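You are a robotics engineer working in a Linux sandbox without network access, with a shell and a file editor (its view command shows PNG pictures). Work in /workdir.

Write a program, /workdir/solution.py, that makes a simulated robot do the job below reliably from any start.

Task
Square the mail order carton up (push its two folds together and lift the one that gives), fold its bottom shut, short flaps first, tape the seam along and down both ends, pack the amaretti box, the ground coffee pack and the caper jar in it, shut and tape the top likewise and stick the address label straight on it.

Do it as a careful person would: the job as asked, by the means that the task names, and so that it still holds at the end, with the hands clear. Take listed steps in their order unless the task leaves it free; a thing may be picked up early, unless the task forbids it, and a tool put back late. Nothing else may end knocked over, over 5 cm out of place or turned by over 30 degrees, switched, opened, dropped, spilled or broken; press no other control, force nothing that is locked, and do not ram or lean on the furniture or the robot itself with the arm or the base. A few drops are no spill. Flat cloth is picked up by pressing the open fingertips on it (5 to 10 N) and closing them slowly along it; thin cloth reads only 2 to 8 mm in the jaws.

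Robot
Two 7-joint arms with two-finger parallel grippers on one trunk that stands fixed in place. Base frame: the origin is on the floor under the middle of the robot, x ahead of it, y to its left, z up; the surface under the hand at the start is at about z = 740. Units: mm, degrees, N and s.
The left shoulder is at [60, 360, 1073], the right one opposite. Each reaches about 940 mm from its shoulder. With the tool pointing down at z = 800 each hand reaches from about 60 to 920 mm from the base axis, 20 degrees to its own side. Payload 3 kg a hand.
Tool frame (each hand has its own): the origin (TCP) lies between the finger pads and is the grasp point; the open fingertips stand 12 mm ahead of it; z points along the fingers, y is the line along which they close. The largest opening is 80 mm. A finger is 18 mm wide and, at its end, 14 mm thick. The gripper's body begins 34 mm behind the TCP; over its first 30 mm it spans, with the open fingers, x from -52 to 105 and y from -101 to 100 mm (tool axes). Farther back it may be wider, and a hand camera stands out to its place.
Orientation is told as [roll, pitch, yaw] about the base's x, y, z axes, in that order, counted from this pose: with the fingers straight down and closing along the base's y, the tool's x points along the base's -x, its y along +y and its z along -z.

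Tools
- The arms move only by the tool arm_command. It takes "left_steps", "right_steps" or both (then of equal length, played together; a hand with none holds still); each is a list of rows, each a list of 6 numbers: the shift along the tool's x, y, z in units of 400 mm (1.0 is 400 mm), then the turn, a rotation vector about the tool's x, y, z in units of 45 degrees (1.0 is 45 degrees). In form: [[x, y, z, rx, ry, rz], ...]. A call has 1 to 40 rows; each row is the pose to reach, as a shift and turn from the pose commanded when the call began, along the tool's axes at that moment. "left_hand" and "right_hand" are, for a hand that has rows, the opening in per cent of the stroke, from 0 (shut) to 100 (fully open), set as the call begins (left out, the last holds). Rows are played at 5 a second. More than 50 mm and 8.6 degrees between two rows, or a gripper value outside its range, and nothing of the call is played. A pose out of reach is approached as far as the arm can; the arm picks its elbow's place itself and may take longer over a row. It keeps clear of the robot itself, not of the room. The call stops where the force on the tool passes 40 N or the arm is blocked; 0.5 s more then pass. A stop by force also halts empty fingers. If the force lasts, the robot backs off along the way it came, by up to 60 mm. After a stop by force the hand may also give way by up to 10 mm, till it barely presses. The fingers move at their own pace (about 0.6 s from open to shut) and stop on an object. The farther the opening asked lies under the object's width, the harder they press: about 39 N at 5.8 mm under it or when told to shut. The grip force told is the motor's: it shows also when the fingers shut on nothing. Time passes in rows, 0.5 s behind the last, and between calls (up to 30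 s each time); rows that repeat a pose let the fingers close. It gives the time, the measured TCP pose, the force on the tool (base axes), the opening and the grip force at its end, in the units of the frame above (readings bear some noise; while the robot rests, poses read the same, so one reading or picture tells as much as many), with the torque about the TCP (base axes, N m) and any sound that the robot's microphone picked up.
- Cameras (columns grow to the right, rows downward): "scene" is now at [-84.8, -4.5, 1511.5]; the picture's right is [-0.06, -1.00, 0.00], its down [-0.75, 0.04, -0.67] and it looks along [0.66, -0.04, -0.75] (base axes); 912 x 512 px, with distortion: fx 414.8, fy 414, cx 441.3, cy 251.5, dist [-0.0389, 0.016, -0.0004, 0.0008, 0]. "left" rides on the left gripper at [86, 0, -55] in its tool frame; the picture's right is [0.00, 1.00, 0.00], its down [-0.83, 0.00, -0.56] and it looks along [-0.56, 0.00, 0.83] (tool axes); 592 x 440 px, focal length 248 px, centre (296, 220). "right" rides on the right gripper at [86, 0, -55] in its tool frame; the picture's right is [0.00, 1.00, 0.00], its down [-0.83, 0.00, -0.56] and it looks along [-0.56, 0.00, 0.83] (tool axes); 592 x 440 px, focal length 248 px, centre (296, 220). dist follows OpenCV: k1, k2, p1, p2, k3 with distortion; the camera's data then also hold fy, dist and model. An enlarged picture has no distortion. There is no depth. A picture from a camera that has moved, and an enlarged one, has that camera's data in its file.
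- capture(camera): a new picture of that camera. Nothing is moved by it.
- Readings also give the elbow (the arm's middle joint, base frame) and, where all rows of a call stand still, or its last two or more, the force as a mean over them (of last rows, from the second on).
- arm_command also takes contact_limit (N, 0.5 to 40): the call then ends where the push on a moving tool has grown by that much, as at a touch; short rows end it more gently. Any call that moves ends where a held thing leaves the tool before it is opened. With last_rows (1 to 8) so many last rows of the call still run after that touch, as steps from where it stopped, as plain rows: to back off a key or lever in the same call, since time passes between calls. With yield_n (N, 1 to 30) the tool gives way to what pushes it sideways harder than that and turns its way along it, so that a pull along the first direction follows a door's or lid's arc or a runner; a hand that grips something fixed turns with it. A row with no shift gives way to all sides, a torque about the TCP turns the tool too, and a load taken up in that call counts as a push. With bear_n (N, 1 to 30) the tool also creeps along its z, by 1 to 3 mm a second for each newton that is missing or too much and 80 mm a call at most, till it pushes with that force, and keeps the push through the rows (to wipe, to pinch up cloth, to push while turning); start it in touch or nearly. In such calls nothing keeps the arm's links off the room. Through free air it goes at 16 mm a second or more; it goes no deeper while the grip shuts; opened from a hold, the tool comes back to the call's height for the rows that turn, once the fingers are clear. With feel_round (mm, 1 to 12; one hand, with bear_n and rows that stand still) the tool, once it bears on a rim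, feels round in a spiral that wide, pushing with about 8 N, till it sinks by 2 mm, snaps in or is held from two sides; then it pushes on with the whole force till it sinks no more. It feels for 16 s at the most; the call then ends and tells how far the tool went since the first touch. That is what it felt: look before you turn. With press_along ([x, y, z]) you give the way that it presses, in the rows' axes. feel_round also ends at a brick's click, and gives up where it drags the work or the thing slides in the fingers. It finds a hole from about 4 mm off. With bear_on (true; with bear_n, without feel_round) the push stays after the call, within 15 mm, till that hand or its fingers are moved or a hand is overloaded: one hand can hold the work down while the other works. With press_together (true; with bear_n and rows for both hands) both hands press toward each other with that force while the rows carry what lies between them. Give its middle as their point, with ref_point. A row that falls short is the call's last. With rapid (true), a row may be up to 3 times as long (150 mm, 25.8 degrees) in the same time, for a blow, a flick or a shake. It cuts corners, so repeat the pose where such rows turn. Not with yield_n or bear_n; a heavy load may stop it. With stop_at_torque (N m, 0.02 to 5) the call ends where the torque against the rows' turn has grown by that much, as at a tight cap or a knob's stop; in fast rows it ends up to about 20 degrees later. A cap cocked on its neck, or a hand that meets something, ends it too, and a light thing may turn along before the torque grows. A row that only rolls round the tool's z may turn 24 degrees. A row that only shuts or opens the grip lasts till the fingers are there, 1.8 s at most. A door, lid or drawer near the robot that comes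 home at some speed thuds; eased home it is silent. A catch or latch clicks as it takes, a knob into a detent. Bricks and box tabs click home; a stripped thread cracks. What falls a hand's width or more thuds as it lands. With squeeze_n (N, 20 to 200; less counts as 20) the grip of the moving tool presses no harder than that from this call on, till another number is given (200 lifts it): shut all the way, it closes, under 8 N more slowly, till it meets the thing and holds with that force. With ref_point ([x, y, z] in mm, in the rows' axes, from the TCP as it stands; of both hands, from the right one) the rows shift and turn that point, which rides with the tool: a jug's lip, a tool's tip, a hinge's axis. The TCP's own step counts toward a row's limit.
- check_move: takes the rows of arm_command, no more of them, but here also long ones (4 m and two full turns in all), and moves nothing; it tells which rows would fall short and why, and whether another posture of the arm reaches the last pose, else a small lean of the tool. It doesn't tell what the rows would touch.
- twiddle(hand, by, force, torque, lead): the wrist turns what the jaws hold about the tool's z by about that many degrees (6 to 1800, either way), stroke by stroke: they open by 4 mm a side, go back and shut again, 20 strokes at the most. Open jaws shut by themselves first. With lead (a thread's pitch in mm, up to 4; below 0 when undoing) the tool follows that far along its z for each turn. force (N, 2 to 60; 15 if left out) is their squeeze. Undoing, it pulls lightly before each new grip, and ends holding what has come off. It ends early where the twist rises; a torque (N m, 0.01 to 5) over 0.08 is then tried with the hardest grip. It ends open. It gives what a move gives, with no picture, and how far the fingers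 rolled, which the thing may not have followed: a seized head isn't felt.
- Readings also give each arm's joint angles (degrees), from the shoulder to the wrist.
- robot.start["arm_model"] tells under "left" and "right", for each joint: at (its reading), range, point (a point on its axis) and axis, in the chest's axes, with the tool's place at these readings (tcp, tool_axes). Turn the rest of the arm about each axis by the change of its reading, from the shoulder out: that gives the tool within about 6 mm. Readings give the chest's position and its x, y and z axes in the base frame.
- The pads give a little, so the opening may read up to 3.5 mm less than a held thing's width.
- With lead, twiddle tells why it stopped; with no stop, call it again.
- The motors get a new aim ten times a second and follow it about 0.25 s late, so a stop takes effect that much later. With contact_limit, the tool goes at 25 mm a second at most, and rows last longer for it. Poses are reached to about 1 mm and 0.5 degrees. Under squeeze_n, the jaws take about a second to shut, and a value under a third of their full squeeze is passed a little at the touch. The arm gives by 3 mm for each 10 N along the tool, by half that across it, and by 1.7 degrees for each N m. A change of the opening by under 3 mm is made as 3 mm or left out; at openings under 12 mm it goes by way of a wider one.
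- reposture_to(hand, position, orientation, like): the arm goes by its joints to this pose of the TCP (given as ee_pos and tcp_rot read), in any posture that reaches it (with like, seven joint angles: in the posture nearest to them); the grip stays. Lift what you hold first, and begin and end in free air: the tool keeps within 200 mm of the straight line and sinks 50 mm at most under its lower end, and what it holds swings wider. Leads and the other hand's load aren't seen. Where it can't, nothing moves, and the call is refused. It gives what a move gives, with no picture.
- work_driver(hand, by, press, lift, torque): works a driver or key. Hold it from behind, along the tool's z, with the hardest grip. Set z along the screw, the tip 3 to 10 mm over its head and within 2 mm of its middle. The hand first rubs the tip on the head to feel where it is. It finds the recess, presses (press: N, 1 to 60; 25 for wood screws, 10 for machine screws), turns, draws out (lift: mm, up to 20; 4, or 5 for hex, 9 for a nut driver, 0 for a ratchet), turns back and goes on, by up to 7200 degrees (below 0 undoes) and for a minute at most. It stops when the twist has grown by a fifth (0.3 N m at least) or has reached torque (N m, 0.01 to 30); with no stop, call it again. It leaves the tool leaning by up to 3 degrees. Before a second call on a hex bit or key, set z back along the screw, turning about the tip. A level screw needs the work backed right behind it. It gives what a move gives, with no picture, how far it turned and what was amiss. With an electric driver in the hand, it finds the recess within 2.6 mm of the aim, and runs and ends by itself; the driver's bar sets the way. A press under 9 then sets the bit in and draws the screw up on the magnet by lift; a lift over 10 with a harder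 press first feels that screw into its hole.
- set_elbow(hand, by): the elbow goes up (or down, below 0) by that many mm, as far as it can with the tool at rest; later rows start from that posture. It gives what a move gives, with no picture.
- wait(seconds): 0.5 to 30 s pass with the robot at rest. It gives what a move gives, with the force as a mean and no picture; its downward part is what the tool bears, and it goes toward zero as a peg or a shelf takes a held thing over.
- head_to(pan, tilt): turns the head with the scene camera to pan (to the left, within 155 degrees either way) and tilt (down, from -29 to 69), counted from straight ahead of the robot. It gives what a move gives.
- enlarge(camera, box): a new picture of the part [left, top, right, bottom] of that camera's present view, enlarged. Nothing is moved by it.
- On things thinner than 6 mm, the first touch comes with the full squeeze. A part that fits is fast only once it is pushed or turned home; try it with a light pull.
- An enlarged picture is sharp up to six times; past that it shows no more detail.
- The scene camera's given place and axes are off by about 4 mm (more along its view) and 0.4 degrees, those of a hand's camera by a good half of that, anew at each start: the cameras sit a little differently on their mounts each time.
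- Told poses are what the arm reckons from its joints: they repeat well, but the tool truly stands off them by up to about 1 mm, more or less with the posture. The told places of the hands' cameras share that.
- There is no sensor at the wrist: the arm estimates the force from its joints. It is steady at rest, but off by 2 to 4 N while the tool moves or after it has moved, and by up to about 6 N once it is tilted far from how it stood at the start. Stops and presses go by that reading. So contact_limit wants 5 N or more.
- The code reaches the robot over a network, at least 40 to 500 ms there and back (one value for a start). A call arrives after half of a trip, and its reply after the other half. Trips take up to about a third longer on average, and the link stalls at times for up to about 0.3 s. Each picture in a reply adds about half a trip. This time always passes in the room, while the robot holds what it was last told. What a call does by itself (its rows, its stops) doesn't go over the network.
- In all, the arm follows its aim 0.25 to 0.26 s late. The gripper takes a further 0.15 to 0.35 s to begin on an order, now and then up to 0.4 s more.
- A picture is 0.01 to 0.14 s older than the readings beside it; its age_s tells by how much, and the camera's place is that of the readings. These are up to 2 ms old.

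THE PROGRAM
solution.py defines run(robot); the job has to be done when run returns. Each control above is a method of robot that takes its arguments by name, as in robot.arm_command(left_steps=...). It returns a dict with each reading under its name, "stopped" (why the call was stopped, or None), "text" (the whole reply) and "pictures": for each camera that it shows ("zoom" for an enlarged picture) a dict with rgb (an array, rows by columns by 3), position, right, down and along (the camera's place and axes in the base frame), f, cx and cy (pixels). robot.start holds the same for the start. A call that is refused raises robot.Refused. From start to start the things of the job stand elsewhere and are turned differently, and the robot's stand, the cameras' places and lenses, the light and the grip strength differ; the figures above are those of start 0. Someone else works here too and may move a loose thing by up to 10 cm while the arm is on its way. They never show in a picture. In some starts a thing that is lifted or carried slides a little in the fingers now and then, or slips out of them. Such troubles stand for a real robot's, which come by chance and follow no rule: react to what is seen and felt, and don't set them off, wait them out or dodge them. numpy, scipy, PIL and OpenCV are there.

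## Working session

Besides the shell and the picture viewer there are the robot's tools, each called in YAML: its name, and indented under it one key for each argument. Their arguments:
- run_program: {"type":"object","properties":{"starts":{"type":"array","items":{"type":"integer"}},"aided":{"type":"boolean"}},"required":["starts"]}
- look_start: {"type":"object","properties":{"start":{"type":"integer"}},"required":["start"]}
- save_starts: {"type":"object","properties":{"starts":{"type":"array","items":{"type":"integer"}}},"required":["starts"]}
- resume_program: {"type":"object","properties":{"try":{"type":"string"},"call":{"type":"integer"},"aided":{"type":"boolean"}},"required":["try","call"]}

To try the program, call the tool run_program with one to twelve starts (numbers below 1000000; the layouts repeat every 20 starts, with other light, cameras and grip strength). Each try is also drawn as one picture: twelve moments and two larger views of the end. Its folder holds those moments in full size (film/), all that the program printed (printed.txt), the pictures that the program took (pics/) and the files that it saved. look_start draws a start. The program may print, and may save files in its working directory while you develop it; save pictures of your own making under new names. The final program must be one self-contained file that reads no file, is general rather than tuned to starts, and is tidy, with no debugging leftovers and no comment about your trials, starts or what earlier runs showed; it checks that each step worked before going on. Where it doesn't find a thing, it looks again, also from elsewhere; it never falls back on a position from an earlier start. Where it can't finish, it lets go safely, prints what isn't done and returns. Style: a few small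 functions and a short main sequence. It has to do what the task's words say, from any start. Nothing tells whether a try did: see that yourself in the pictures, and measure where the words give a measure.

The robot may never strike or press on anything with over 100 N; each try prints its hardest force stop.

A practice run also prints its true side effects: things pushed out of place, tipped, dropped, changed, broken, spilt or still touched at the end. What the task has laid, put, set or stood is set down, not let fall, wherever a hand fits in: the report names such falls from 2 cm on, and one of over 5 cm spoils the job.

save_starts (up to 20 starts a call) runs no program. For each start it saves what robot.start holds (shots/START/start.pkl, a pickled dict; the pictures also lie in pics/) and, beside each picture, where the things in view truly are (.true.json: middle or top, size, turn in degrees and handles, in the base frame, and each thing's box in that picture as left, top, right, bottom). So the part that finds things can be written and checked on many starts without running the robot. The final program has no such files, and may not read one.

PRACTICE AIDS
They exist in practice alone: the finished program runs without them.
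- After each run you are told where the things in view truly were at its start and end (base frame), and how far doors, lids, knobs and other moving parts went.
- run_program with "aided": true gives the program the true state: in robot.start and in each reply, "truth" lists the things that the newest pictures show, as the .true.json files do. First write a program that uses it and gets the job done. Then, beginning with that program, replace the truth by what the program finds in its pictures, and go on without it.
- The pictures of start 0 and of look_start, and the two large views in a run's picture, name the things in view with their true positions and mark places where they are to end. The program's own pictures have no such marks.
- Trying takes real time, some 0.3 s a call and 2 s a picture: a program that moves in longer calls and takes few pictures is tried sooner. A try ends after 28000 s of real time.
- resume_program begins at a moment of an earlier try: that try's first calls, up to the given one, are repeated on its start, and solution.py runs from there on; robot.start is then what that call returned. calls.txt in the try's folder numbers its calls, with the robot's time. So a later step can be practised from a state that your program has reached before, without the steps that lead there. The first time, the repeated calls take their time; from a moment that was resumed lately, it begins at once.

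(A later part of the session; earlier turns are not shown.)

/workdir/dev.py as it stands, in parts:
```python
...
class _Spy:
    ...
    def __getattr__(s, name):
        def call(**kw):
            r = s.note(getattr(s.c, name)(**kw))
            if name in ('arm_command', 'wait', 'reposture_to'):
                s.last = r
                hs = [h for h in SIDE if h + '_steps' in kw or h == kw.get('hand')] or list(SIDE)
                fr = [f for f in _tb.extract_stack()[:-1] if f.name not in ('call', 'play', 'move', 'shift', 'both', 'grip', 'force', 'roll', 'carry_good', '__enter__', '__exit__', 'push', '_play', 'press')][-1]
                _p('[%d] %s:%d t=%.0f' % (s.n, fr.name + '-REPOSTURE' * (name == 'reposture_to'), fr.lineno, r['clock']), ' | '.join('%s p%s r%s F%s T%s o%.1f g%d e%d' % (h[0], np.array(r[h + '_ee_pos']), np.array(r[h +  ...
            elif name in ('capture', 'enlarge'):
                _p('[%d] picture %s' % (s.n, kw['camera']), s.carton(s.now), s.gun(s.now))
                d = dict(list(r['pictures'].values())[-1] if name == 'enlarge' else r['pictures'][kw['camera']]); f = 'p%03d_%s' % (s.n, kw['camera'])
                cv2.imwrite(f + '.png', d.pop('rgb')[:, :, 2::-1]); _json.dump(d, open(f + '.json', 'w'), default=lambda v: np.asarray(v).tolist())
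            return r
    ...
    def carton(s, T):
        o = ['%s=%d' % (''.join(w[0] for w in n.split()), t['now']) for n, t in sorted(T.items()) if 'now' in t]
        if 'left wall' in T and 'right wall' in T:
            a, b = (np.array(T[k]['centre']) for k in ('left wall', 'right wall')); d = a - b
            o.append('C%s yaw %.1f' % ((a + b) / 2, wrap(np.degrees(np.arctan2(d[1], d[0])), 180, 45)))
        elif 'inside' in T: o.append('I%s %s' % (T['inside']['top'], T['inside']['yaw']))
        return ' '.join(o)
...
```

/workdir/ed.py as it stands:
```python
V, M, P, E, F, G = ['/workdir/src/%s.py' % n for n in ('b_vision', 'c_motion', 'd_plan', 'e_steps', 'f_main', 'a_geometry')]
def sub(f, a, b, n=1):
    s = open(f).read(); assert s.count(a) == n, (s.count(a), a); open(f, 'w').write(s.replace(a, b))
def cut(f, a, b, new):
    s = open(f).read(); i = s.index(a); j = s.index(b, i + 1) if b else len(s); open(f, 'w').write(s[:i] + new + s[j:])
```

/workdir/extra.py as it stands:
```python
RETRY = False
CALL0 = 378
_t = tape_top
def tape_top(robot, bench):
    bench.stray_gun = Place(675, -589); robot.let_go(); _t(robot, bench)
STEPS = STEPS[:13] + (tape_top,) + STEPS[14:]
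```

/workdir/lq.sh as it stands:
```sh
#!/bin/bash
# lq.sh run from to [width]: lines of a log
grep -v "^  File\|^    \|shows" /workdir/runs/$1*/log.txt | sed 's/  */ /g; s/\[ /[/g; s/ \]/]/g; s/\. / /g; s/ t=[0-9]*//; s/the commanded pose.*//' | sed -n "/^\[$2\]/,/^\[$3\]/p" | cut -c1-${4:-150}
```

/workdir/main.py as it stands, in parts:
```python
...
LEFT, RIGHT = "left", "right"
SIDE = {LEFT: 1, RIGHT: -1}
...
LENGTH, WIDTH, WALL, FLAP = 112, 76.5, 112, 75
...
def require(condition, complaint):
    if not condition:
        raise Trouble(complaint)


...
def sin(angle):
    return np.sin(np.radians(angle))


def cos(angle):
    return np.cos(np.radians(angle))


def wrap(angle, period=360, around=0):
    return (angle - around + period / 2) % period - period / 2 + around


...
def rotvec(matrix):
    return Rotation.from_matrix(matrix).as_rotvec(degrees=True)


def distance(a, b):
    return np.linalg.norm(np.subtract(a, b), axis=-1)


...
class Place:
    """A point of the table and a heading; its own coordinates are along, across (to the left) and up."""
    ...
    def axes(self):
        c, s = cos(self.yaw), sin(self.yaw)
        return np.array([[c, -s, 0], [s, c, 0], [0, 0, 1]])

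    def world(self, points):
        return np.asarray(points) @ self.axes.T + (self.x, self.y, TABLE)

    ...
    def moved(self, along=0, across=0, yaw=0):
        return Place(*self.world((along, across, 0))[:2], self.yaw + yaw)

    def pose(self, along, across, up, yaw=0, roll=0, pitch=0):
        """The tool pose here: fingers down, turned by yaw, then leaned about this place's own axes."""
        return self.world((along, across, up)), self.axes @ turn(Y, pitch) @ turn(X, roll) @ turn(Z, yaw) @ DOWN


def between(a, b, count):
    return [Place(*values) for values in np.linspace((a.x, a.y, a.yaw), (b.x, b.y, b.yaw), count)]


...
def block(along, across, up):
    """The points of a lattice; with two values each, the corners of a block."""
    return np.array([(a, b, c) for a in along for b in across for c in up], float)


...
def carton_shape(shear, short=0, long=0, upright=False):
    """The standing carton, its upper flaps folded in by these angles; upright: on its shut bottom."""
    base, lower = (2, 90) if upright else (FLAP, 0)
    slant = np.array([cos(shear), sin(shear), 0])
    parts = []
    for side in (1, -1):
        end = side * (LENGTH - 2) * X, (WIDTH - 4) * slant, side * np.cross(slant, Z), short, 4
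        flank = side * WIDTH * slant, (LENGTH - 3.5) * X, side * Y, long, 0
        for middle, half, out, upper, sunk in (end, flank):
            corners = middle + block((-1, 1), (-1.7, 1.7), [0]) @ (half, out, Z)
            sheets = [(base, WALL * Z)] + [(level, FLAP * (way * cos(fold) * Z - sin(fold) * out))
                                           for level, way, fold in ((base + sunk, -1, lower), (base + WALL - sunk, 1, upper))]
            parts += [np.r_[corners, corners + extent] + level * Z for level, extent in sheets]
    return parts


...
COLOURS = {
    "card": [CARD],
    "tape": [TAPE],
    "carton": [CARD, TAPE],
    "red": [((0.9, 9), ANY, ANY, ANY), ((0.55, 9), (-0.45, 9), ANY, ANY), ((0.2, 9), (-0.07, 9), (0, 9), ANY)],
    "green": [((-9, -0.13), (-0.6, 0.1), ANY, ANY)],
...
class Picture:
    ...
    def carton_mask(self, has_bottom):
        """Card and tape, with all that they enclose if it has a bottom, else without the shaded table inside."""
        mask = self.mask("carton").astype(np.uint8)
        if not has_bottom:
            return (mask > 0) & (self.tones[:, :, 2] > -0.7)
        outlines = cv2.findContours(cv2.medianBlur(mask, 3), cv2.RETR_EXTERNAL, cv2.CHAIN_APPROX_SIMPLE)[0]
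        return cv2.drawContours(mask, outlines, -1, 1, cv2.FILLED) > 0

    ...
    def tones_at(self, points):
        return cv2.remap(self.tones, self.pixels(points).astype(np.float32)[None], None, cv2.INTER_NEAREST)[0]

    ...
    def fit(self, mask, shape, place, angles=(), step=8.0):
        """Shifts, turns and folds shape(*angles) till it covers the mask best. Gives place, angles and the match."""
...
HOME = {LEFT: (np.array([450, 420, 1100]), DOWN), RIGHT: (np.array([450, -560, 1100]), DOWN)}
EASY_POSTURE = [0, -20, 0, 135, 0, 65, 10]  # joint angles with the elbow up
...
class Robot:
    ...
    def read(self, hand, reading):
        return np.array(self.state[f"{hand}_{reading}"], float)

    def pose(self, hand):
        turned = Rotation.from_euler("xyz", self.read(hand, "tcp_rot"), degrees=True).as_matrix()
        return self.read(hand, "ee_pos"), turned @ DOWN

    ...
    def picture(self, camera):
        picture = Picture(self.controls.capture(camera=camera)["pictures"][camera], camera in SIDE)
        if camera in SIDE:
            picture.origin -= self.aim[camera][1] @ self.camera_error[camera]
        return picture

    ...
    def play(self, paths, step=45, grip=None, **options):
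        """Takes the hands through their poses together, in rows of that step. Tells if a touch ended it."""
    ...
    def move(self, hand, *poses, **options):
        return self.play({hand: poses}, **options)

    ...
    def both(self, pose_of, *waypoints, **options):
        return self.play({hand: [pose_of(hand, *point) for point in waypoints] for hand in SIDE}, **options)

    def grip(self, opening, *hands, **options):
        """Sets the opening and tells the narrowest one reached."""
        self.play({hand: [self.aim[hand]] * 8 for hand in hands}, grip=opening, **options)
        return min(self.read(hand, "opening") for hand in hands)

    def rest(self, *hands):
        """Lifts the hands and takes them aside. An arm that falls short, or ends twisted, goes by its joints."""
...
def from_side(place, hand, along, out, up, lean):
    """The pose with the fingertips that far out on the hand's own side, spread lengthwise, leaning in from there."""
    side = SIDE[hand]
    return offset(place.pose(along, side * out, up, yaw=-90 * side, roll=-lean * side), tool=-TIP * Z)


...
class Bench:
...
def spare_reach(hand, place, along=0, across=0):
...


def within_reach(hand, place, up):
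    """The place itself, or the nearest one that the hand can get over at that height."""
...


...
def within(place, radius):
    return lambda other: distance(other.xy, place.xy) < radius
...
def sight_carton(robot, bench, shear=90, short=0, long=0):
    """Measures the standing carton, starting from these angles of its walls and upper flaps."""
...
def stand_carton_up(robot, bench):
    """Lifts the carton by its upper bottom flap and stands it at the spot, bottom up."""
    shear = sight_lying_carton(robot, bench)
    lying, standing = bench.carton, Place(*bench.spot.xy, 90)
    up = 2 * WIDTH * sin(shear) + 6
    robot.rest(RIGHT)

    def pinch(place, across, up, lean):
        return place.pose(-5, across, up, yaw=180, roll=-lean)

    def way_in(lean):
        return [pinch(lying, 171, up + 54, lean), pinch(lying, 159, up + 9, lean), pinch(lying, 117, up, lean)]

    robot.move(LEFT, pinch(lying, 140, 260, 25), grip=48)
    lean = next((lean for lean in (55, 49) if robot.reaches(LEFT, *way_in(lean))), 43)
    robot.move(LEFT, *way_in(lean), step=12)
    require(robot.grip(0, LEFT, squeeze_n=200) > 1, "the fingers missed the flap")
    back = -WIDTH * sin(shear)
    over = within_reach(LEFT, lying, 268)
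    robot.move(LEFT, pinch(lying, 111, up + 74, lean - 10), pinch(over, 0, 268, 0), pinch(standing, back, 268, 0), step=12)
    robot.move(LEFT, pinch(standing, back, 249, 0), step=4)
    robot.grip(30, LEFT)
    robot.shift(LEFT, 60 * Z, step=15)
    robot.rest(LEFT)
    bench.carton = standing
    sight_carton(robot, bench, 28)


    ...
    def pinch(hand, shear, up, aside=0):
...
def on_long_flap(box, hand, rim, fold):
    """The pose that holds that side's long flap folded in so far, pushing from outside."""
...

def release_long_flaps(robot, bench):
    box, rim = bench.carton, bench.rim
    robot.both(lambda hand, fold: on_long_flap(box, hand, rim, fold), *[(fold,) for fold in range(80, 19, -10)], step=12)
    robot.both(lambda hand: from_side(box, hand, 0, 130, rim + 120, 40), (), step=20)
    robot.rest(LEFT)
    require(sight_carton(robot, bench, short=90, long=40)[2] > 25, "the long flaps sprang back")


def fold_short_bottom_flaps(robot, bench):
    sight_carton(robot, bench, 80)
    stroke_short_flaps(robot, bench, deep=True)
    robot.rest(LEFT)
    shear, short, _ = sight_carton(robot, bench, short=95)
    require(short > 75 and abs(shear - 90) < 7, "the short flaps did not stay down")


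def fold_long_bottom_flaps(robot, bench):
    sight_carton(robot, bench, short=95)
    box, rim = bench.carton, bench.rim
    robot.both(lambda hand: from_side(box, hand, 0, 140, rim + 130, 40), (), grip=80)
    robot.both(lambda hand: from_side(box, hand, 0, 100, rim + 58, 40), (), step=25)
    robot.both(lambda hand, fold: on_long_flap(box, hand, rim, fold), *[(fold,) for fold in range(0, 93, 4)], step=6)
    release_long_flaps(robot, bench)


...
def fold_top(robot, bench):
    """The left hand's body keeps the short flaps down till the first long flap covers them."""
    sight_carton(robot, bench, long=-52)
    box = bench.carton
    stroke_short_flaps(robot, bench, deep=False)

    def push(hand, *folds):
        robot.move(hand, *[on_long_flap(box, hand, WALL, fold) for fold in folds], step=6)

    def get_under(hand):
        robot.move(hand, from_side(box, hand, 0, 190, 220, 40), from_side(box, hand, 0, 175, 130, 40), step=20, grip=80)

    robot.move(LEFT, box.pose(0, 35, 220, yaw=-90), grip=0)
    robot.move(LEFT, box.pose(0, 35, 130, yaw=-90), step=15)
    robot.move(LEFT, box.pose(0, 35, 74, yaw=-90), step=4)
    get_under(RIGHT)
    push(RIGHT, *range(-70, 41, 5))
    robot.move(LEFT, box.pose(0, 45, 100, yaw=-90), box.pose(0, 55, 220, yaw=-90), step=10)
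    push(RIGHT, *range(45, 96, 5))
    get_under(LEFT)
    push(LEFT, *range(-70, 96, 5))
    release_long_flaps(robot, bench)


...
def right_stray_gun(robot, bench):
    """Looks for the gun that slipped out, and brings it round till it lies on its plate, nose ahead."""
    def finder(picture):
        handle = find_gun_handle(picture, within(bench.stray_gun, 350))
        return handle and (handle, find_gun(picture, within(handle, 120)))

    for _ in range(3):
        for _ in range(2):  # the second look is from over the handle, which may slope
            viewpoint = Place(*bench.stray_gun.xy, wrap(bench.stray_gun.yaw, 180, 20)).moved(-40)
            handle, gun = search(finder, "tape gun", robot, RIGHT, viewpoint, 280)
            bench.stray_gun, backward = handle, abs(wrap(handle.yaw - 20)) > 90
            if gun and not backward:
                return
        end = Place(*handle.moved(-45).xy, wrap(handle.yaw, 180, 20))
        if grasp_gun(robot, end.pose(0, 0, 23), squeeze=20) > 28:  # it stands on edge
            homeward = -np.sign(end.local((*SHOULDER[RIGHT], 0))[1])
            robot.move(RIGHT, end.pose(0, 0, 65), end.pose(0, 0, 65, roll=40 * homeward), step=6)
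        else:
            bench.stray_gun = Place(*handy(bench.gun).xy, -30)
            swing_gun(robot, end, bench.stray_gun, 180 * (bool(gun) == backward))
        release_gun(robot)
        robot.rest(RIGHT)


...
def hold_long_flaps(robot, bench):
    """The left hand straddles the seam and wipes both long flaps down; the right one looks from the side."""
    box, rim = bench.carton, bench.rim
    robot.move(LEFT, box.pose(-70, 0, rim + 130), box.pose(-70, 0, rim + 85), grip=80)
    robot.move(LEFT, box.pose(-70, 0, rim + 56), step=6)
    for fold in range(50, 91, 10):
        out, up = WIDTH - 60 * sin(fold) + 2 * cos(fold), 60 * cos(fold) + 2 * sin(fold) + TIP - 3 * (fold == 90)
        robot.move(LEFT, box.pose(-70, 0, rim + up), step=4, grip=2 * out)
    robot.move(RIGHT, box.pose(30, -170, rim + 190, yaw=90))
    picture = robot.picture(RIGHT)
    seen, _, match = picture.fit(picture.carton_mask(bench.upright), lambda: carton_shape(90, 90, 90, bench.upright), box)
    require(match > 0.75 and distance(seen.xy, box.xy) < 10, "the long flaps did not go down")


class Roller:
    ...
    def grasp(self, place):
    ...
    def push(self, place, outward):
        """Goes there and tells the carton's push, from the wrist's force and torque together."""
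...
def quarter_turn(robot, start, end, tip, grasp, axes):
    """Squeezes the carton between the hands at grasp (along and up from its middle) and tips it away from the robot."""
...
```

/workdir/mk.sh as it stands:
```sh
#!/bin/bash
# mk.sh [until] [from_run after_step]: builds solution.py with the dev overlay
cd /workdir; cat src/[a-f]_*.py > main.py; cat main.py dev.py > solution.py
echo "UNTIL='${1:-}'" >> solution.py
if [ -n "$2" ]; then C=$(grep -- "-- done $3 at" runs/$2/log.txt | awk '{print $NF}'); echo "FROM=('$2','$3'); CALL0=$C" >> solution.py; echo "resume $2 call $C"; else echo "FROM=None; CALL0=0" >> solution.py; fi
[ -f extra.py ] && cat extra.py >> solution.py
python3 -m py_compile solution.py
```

View /workdir/runs/083_start26/film.png

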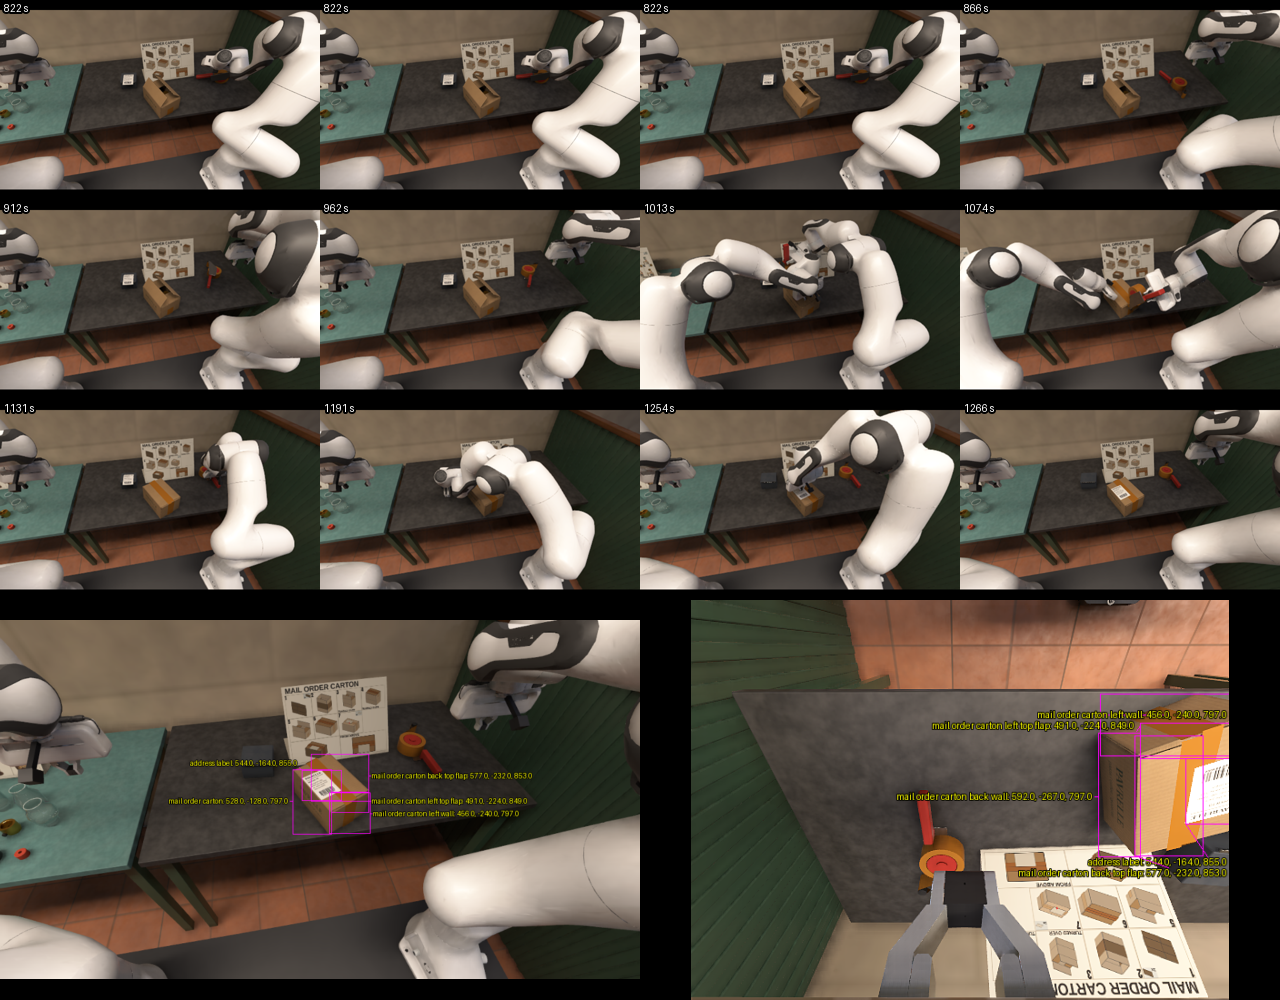

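```bash
cd /workdir && rm -f extra.py
python3 - <<'E'
from ed import *
sub(E, "wrap(bench.stray_gun.yaw, 180, 20)).moved(-40)", "wrap(bench.stray_gun.yaw, 180, 20)).moved(-70)")
sub(E, "bench.stray_gun, backward = handle, abs(", "bench.stray_gun, backward = handle.moved(87), abs(")
E
awk 'length>120 {print FILENAME":"FNR": "$0}' src/*.py
```

```text
src/a_geometry.py:141:                                            for level, way, fold in ((base + sunk, -1, lower), (base + WALL - sunk, 1, upper))]
src/b_vision.py:46:         return np.any([cv2.inRange(self.tones, *np.transpose(ranges).astype(float)) for ranges in COLOURS[colour]], axis=0)
src/c_motion.py:54:         return {hand + "_steps": [np.r_[(p - position) @ axes / 400, rotvec(axes.T @ a) / 45].tolist() for p, a in poses]}
src/c_motion.py:114:             if distance(self.aim[hand][0], HOME[hand][0]) > 10 or max(abs(self.read(hand, "joint angles")[[2, 4]])) > 30:
src/c_motion.py:115:                 self.call("reposture_to", hand=hand, position=HOME[hand][0].tolist(), orientation=[0, 0, 0], like=EASY_POSTURE)
src/d_plan.py:92:         fits = [picture.fit(picture.carton_mask(bench.upright), shape, bench.carton, angles, step=16) for angles in guesses]
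src/d_plan.py:171:         room = min(spare_reach(LEFT, flat, 205) + 20, spare_reach(LEFT, flat) + 75, spare_reach(LEFT, flat, 0, 111) + 20,
src/d_plan.py:219:     return max((Place(x, y, yaw) for x in range(400, 800, 30) for y in range(40, 420, 30) for yaw in (0, -90)), key=merit)
src/e_steps.py:23:     require(not robot.move(hand, grasp.pose(0, 0, up), step=5, contact_limit=10), f"something is in the way of the {name}")
src/e_steps.py:38:     """Lifts one of the goods that high. After a trouble it is put back, or looked for under the hand if it slipped out."""
src/e_steps.py:100:     loops = [place.pose(-20 + 8 * sin(45 * k), 8 - 8 * cos(45 * k), up) for k, place in enumerate(between(start, end, 33))]
src/e_steps.py:118:         return from_side(frame, hand, 0, out - 152 * (cos(2) - cos(angle)), catch + 152 * (sin(angle) - sin(2)) + up, 10)
src/e_steps.py:168:     robot.move(LEFT, pinch(lying, 111, up + 74, lean - 10), pinch(over, 0, 268, 0), pinch(standing, back, 268, 0), step=12)
src/e_steps.py:224:     require(distance(bench.carton.xy, spot.xy) < 15 and abs(bench.carton.yaw - there.yaw) < 6, "the carton is off its spot")
src/e_steps.py:258:     robot.both(lambda hand, fold: on_long_flap(box, hand, rim, fold), *[(fold,) for fold in range(80, 19, -10)], step=12)
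src/e_steps.py:451:     seen, _, match = picture.fit(picture.carton_mask(bench.upright), lambda: carton_shape(90, 90, 90, bench.upright), box)
src/e_steps.py:485:         """Creeps up to a face from so far off. Then it goes deeper from place to place, till the tape is well pressed on."""
src/e_steps.py:534:         strip, wall = (picture.tones_at(box.world(block([end * 115], (-out, out), rim - np.arange(12, 32, 2)))) for out in (8, 45))
src/e_steps.py:565:     require((robot.read(LEFT, "ft_force") - robot.read(RIGHT, "ft_force"))[1] > 5, "the carton slipped from between the hands")
src/e_steps.py:584:             quarter_turn(robot, box, spot, 0, (-68, 75), {hand: from_side(origin, hand, 0, 0, 0, 82)[1] for hand in SIDE})
src/e_steps.py:595: PACKING = {  # for each of the goods: the hand's (along, across, yaw) as it passes the flaps' tips and at the end; its height then
src/e_steps.py:743:     require(label is not None and abs(wrap(label.yaw - bench.carton.yaw, 180)) < 8, "the label is not straight on the carton")
```

```bash
cd /workdir && cat > /tmp/e3.py <<'E'
from ed import *
sub(G, '''            sheets = [(base, WALL * Z)] + [(level, FLAP * (way * cos(fold) * Z - sin(fold) * out))
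                                           for level, way, fold in ((base + sunk, -1, lower), (base + WALL - sunk, 1, upper))]
''', '''            sheets = [(base + sunk, FLAP * (-cos(lower) * Z - sin(lower) * out)),
                      (base, WALL * Z),
                      (base + WALL - sunk, FLAP * (cos(upper) * Z - sin(upper) * out))]
''')
sub(V, '''        return np.any([cv2.inRange(self.tones, *np.transpose(ranges).astype(float)) for ranges in COLOURS[colour]], axis=0)
''', '''        bounds = np.array(COLOURS[colour], float).swapaxes(1, 2)
        return np.any([cv2.inRange(self.tones, low.copy(), high.copy()) for low, high in bounds], axis=0)
''')
sub(M, '''        return {hand + "_steps": [np.r_[(p - position) @ axes / 400, rotvec(axes.T @ a) / 45].tolist() for p, a in poses]}
''', '''        rows = [np.r_[(p - position) @ axes / 400, rotvec(axes.T @ a) / 45].tolist() for p, a in poses]
        return {hand + "_steps": rows}
''')
sub(M, '''            if distance(self.aim[hand][0], HOME[hand][0]) > 10 or max(abs(self.read(hand, "joint angles")[[2, 4]])) > 30:
                self.call("reposture_to", hand=hand, position=HOME[hand][0].tolist(), orientation=[0, 0, 0], like=EASY_POSTURE)
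''', '''            home, twist = HOME[hand][0], max(abs(self.read(hand, "joint angles")[[2, 4]]))
            if distance(self.aim[hand][0], home) > 10 or twist > 30:
                self.call("reposture_to", hand=hand, position=home.tolist(), orientation=[0, 0, 0], like=EASY_POSTURE)
''')
sub(P, '''        fits = [picture.fit(picture.carton_mask(bench.upright), shape, bench.carton, angles, step=16) for angles in guesses]
''', '''        mask = picture.carton_mask(bench.upright)
        fits = [picture.fit(mask, shape, bench.carton, angles, step=16) for angles in guesses]
''')
sub(P, '''        room = min(spare_reach(LEFT, flat, 205) + 20, spare_reach(LEFT, flat) + 75, spare_reach(LEFT, flat, 0, 111) + 20,
                   flat.x - bench.front - 80, wrist[0] - 155, 3 * (35 - abs(flat.yaw - 87)))
''', '''        reach = spare_reach(LEFT, flat, 205), spare_reach(LEFT, flat) + 55, spare_reach(LEFT, flat, 0, 111)
        room = min(min(reach) + 20, flat.x - bench.front - 80, wrist[0] - 155, 3 * (35 - abs(flat.yaw - 87)))
''')
sub(P, '''    return max((Place(x, y, yaw) for x in range(400, 800, 30) for y in range(40, 420, 30) for yaw in (0, -90)), key=merit)''',
'''    places = (Place(x, y, yaw) for x in range(400, 800, 30) for y in range(40, 420, 30) for yaw in (0, -90))
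    return max(places, key=merit)''')
sub(E, '''    require(not robot.move(hand, grasp.pose(0, 0, up), step=5, contact_limit=10), f"something is in the way of the {name}")
''', '''    touched = robot.move(hand, grasp.pose(0, 0, up), step=5, contact_limit=10)
    require(not touched, f"something is in the way of the {name}")
''')
sub(E, '''"""Lifts one of the goods that high. After a trouble it is put back, or looked for under the hand if it slipped out."""''',
 '''"""Lifts one of the goods. After a trouble it is put back, or looked for under the hand if it slipped out."""''')
sub(E, '''    loops = [place.pose(-20 + 8 * sin(45 * k), 8 - 8 * cos(45 * k), up) for k, place in enumerate(between(start, end, 33))]
''', '''    places = between(start, end, 33)
    loops = [place.pose(-20 + 8 * sin(45 * k), 8 - 8 * cos(45 * k), up) for k, place in enumerate(places)]
''')
sub(E, '''        return from_side(frame, hand, 0, out - 152 * (cos(2) - cos(angle)), catch + 152 * (sin(angle) - sin(2)) + up, 10)
''', '''        inward, rise = 152 * (cos(2) - cos(angle)), 152 * (sin(angle) - sin(2))
        return from_side(frame, hand, 0, out - inward, catch + rise + up, 10)
''')
sub(E, '''    back = -WIDTH * sin(shear)
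    over = within_reach(LEFT, lying, 268)
    robot.move(LEFT, pinch(lying, 111, up + 74, lean - 10), pinch(over, 0, 268, 0), pinch(standing, back, 268, 0), step=12)
''', '''    back, hanging = -WIDTH * sin(shear), pinch(within_reach(LEFT, lying, 268), 0, 268, 0)
    robot.move(LEFT, pinch(lying, 111, up + 74, lean - 10), hanging, pinch(standing, back, 268, 0), step=12)
''')
sub(E, '''    require(distance(bench.carton.xy, spot.xy) < 15 and abs(bench.carton.yaw - there.yaw) < 6, "the carton is off its spot")
''', '''    require(within(spot, 15)(bench.carton) and abs(bench.carton.yaw - there.yaw) < 6, "the carton is off its spot")
''')
cut(E, 'def release_long_flaps', 'def fold_short_bottom_flaps', '''def push_long_flaps(robot, bench, hands, folds, step=6):
    paths = {hand: [on_long_flap(bench.carton, hand, bench.rim, fold) for fold in folds] for hand in hands}
    robot.play(paths, step)


def release_long_flaps(robot, bench):
    push_long_flaps(robot, bench, SIDE, range(80, 19, -10), step=12)
    robot.both(lambda hand: from_side(bench.carton, hand, 0, 130, bench.rim + 120, 40), (), step=20)
    robot.rest(LEFT)
    require(sight_carton(robot, bench, short=90, long=40)[2] > 25, "the long flaps sprang back")


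''')
sub(E, '''    robot.both(lambda hand, fold: on_long_flap(box, hand, rim, fold), *[(fold,) for fold in range(0, 93, 4)], step=6)
''', '''    push_long_flaps(robot, bench, SIDE, range(0, 93, 4))
''')
sub(E, '''    def push(hand, *folds):
        robot.move(hand, *[on_long_flap(box, hand, WALL, fold) for fold in folds], step=6)

''', '')
sub(E, "    push(RIGHT, *range(-70, 41, 5))", "    push_long_flaps(robot, bench, [RIGHT], range(-70, 41, 5))")
sub(E, "    push(RIGHT, *range(45, 96, 5))", "    push_long_flaps(robot, bench, [RIGHT], range(45, 96, 5))")
sub(E, "    push(LEFT, *range(-70, 96, 5))", "    push_long_flaps(robot, bench, [LEFT], range(-70, 96, 5))")
sub(E, '''    picture = robot.picture(RIGHT)
    seen, _, match = picture.fit(picture.carton_mask(bench.upright), lambda: carton_shape(90, 90, 90, bench.upright), box)
''', '''    picture, shut = robot.picture(RIGHT), carton_shape(90, 90, 90, bench.upright)
    seen, _, match = picture.fit(picture.carton_mask(bench.upright), lambda: shut, box)
''')
sub(E, '''"""Creeps up to a face from so far off. Then it goes deeper from place to place, till the tape is well pressed on."""''',
 '''"""Creeps up to a face from so far off, then goes deeper from place to place till it presses firmly."""''')
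sub(E, '''        strip, wall = (picture.tones_at(box.world(block([end * 115], (-out, out), rim - np.arange(12, 32, 2)))) for out in (8, 45))
''', '''        strip, wall = (picture.tones_at(box.world(block([end * 115], (-out, out), range(rim - 12, rim - 32, -2))))
                       for out in (8, 45))
''')
sub(E, '''    require((robot.read(LEFT, "ft_force") - robot.read(RIGHT, "ft_force"))[1] > 5, "the carton slipped from between the hands")
''', '''    push = robot.read(LEFT, "ft_force") - robot.read(RIGHT, "ft_force")
    require(push[1] > 5, "the carton slipped from between the hands")
''')
sub(E, '''            quarter_turn(robot, box, spot, 0, (-68, 75), {hand: from_side(origin, hand, 0, 0, 0, 82)[1] for hand in SIDE})
''', '''            axes = {hand: from_side(origin, hand, 0, 0, 0, 82)[1] for hand in SIDE}
            quarter_turn(robot, box, spot, 0, (-68, 75), axes)
''')
sub(E, '''PACKING = {  # for each of the goods: the hand's (along, across, yaw) as it passes the flaps' tips and at the end; its height then
''', '''PACKING = {  # the hand's (along, across, yaw) as it passes the flaps' tips and at the end, and its last height
''')
sub(E, '''    require(label is not None and abs(wrap(label.yaw - bench.carton.yaw, 180)) < 8, "the label is not straight on the carton")
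''', '''    require(label is not None, "the label is not on the carton")
    require(abs(wrap(label.yaw - bench.carton.yaw, 180)) < 8, "the label is not straight")
''')
E
python3 /tmp/e3.py; awk 'length>120 {print FILENAME":"FNR": "$0}' src/*.py; sed -i "s/'roll', 'carry_good'/'roll', '_pu', 'push_long_flaps', 'carry_good'/" dev.py; ./mk.sh; python3 -m pyflakes main.py 2>&1 | head; python3 tgun.py; wc -l main.py
```

```text
python3.13: No module named pyflakes
38 []
None Place(x=np.float64(720.4791259765625), y=np.float64(-576.3861694335938), yaw=224.12480926513672)
1516 main.py
```

```bash
cd /workdir; ls; cat mk.sh; wc -l src/*.py main.py solution.py; ls extra.py 2>/dev/null
```

```text
__pycache__
chk.py
chk2.py
chk3.py
cls.py
cstat.py
dev.py
drift.py
ed.py
geo.py
kin.py
last.sh
lay.py
lays.py
lg.sh
lib0.py
lq.sh
main.py
mk.sh
mont.py
pic.py
pics
pv.py
runs
scan_extra.py
shots
solution.py
src
src_054
src_055
src_057
src_062
src_065
src_070
src_072
src_073
src_074
start0
t1.py
t2.py
t3.py
t4.py
t5.py
t6.py
t7.py
t8.py
t9.py
tab.py
tclear.py
tdraw.py
tflat.py
tgun.py
tl.sh
tlab.py
tnear.py
tover.py
tplan.py
tr.sh
tshow.py
tslip.py
tspot.py
tv1.py
tv2.py
tv3.py
tv4.py
tv5.py
tv6.py
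tv7.py
tv8.py
tv9.py
v
#!/bin/bash
# mk.sh [until] [from_run after_step]: builds solution.py with the dev overlay
cd /workdir; cat src/[a-f]_*.py > main.py; cat main.py dev.py > solution.py
echo "UNTIL='${1:-}'" >> solution.py
if [ -n "$2" ]; then C=$(grep -- "-- done $3 at" runs/$2/log.txt | awk '{print $NF}'); echo "FROM=('$2','$3'); CALL0=$C" >> solution.py; echo "resume $2 call $C"; else echo "FROM=None; CALL0=0" >> solution.py; fi
[ -f extra.py ] && cat extra.py >> solution.py
python3 -m py_compile solution.py
   174 src/a_geometry.py
   206 src/b_vision.py
   134 src/c_motion.py
   221 src/d_plan.py
   752 src/e_steps.py
    29 src/f_main.py
  1516 main.py
  1616 solution.py
  4648 total
```

```bash
cd /workdir; cat src/f_main.py; cat dev.py
```

```text
# ---------------------------------------------------------------- the job

STEPS = (make_room, open_carton, stand_carton_up, square_carton, turn_carton_to_spot, fold_short_bottom_flaps,
         fold_long_bottom_flaps, tape_seam, turn_over, splay_top, pack_goods, fold_top, turn_carton_askew, tape_seam,
         stick_label)


def attempt(step, robot, *arguments):
    """Does a step; after a trouble, the hands let go and it begins again with a new look."""
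    for _ in range(4):
        try:
            return step(robot, *arguments)
        except Trouble as trouble:
            print(f"{step.__name__}: {trouble}")
            robot.let_go()
    raise GivenUp


def run(controls):
    robot, to_do = Robot(controls), list(STEPS)
    try:
        bench = attempt(survey, robot)
        while to_do:
            attempt(to_do[0], robot, bench)
            to_do.pop(0)
    except GivenUp:
        print("Not done:", ", ".join(step.__name__.replace("_", " ") for step in to_do))


# ================================================================ development overlay
import json as _json, pickle as _pickle, time as _time, traceback as _tb
np.set_printoptions(precision=1, suppress=True, linewidth=200)
_log = open('log.txt', 'w')
def _p(*a): print(*a, file=_log, flush=True)
class _Spy:
    def __init__(s, c):
        s.c = c; s.start = c.start; s.n = 0; s.T = {}; s.pics = {}; s.Refused = c.Refused; s.note(c.start); s.n = CALL0; s.last = c.start
    def note(s, r):
        s.n += 1
        if r.get('pictures'):
            s.now = {t['name'].replace('mail order carton ', ''): t for t in r.get('truth') or []}
            s.T.update(s.now); s.pics[s.n] = s.now
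        return r
    def __getattr__(s, name):
        def call(**kw):
            r = s.note(getattr(s.c, name)(**kw))
            if name in ('arm_command', 'wait', 'reposture_to'):
                s.last = r
                hs = [h for h in SIDE if h + '_steps' in kw or h == kw.get('hand')] or list(SIDE)
                fr = [f for f in _tb.extract_stack()[:-1] if f.name not in ('call', 'play', 'move', 'shift', 'both', 'grip', 'force', 'roll', '_pu', 'push_long_flaps', 'carry_good', '__enter__', '__exit__', 'push', '_play', 'press')][-1]
                _p('[%d] %s:%d t=%.0f' % (s.n, fr.name + '-REPOSTURE' * (name == 'reposture_to'), fr.lineno, r['clock']), ' | '.join('%s p%s r%s F%s T%s o%.1f g%d e%d' % (h[0], np.array(r[h + '_ee_pos']), np.array(r[h + '_tcp_rot']).round().astype(int), np.array(r[h + '_ft_force']), (100 * np.array(r[h + '_ft_torque'])).round().astype(int), r[h + '_opening'], r[h + '_finger_force'], r[h + '_elbow'][2]) for h in hs), np.round(r[hs[0] + '_joint angles']).astype(int) if fr.name == 'rest' else '', r['text'].split('clock:')[0].strip()[:200])
            elif name in ('capture', 'enlarge'):
                _p('[%d] picture %s' % (s.n, kw['camera']), s.carton(s.now), s.gun(s.now))
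                d = dict(list(r['pictures'].values())[-1] if name == 'enlarge' else r['pictures'][kw['camera']]); f = 'p%03d_%s' % (s.n, kw['camera'])
                cv2.imwrite(f + '.png', d.pop('rgb')[:, :, 2::-1]); _json.dump(d, open(f + '.json', 'w'), default=lambda v: np.asarray(v).tolist())
            return r
        return call
    def gun(s, T):
        t = T.get('red tape gun')
        return 'gun%s y%d t%d h%s' % (t['centre'], t['yaw'], t['tilt'], t['handles'][0]) if t and t['centre'][2] > 775 else ''
    def carton(s, T):
        o = ['%s=%d' % (''.join(w[0] for w in n.split()), t['now']) for n, t in sorted(T.items()) if 'now' in t]
        if 'left wall' in T and 'right wall' in T:
            a, b = (np.array(T[k]['centre']) for k in ('left wall', 'right wall')); d = a - b
            o.append('C%s yaw %.1f' % ((a + b) / 2, wrap(np.degrees(np.arctan2(d[1], d[0])), 180, 45)))
        elif 'inside' in T: o.append('I%s %s' % (T['inside']['top'], T['inside']['yaw']))
        return ' '.join(o)
_fit = Picture.fit
_search = search
def search(finder, what, robot, hand, near, up):
    found = _search(finder, what, robot, hand, near, up)
    t = robot.controls.now.get({'label': 'address label', 'tape gun': 'red tape gun', 'flat carton': 'mail order carton'}.get(what, what))
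    p = found[0] if isinstance(found, tuple) else found
    e = ''
    if t:
        q = Place(*t['centre'][:2], t['yaw']).moved(75 * (what == 'flat carton')); e = 'err %.1f %.1f %.1f' % (p.x - q.x, p.y - q.y, wrap(p.yaw - q.yaw, 90))
    _p('   saw %s (%.1f %.1f %.1f)' % (what, p.x, p.y, p.yaw), found[1] if isinstance(found, tuple) else '', e, 'match %.2f' % Picture.last_match)
    return found
def _fit2(s, *a, **k):
    r = _fit(s, *a, **k); Picture.last_match = r[2]; Picture.last = r[0]; return r
Picture.fit = _fit2; Picture.last_match = 0
def run(controls):
    spy = _Spy(controls); robot = Robot(spy); t0 = _time.time(); names = [s.__name__ for s in STEPS]; name = 'survey'
    try:
        if FROM:
            d = _pickle.load(open('/workdir/runs/%s/after_%s.pkl' % (FROM[0], FROM[1]), 'rb'))
            P = lambda v: Place(*v) if isinstance(v, tuple) else {k: P(x) for k, x in v.items()} if isinstance(v, dict) else v
            robot.camera_error = d.pop('camera_error', robot.camera_error); d.pop('dropped_gun', None)
            bench = Bench(**{k: P(v) for k, v in d.items()})
        else: bench = attempt(survey, robot); _p('camera error', robot.camera_error[RIGHT], 'front', bench.front, 'spot', choose_spot(bench))
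        for step in STEPS[names.index(FROM[1]) + 1 if FROM else 0:]:
            name = step.__name__; _p('==', name)
            DO(step, robot, bench)
            U = lambda v: (v.x, v.y, v.yaw) if isinstance(v, Place) else {k: U(x) for k, x in v.items()} if isinstance(v, dict) else v
            _pickle.dump({'camera_error': robot.camera_error, **{k: U(v) for k, v in vars(bench).items()}}, open('after_%s.pkl' % name, 'wb'))
            _p('-- done', name, 'at call', spy.n)
            if name == UNTIL: break
        print('reached', name, 'call', spy.n)
    except Exception as e:
        _p(_tb.format_exc()); print('FAILED in', name, 'call', spy.n, repr(e)[:200])
        try: robot.picture('scene')
        except Exception: pass
    _json.dump(spy.pics, open('truth.json', 'w'))
    print('clock', spy.last['clock'], 'real %.0f s' % (_time.time() - t0))
def DO(step, robot, bench): attempt(step, robot, bench) if RETRY else step(robot, bench)
RETRY = True
_let_go = Robot.let_go
def _lg(s):
    _p('!! TROUBLE', _tb.format_exc().strip().split('\n')[-1][:200]); s.picture('scene'); _let_go(s)
Robot.let_go = _lg
_share = Picture.shows
def _sh(s, c, p):
    v = _share(s, c, p); _p('   shows %s %.2f (%d)' % (c, v.mean(), v.sum())); return v
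Picture.shows = _sh
_hold = hold_long_flaps
def hold_long_flaps(robot, bench):
    try: _hold(robot, bench)
    finally: _p('   held at (%.1f %.1f %.1f) match %.2f' % (Picture.last.x, Picture.last.y, Picture.last.yaw, Picture.last_match))
_push = Roller.push
def _pu(s, place, outward):
    v = _push(s, place, outward); _p('   push %.1f at' % v, place, s.felt); return v
Roller.push = _pu
def tape_bottom(robot, bench): tape_seam(robot, bench)
def tape_top(robot, bench): tape_seam(robot, bench)
STEPS = STEPS[:7] + (tape_bottom,) + STEPS[8:13] + (tape_top,) + STEPS[14:]
```

```bash
cd /workdir; ./mk.sh; tail -3 solution.py
```

```text
STEPS = STEPS[:7] + (tape_bottom,) + STEPS[8:13] + (tape_top,) + STEPS[14:]
UNTIL=''
FROM=None; CALL0=0
```

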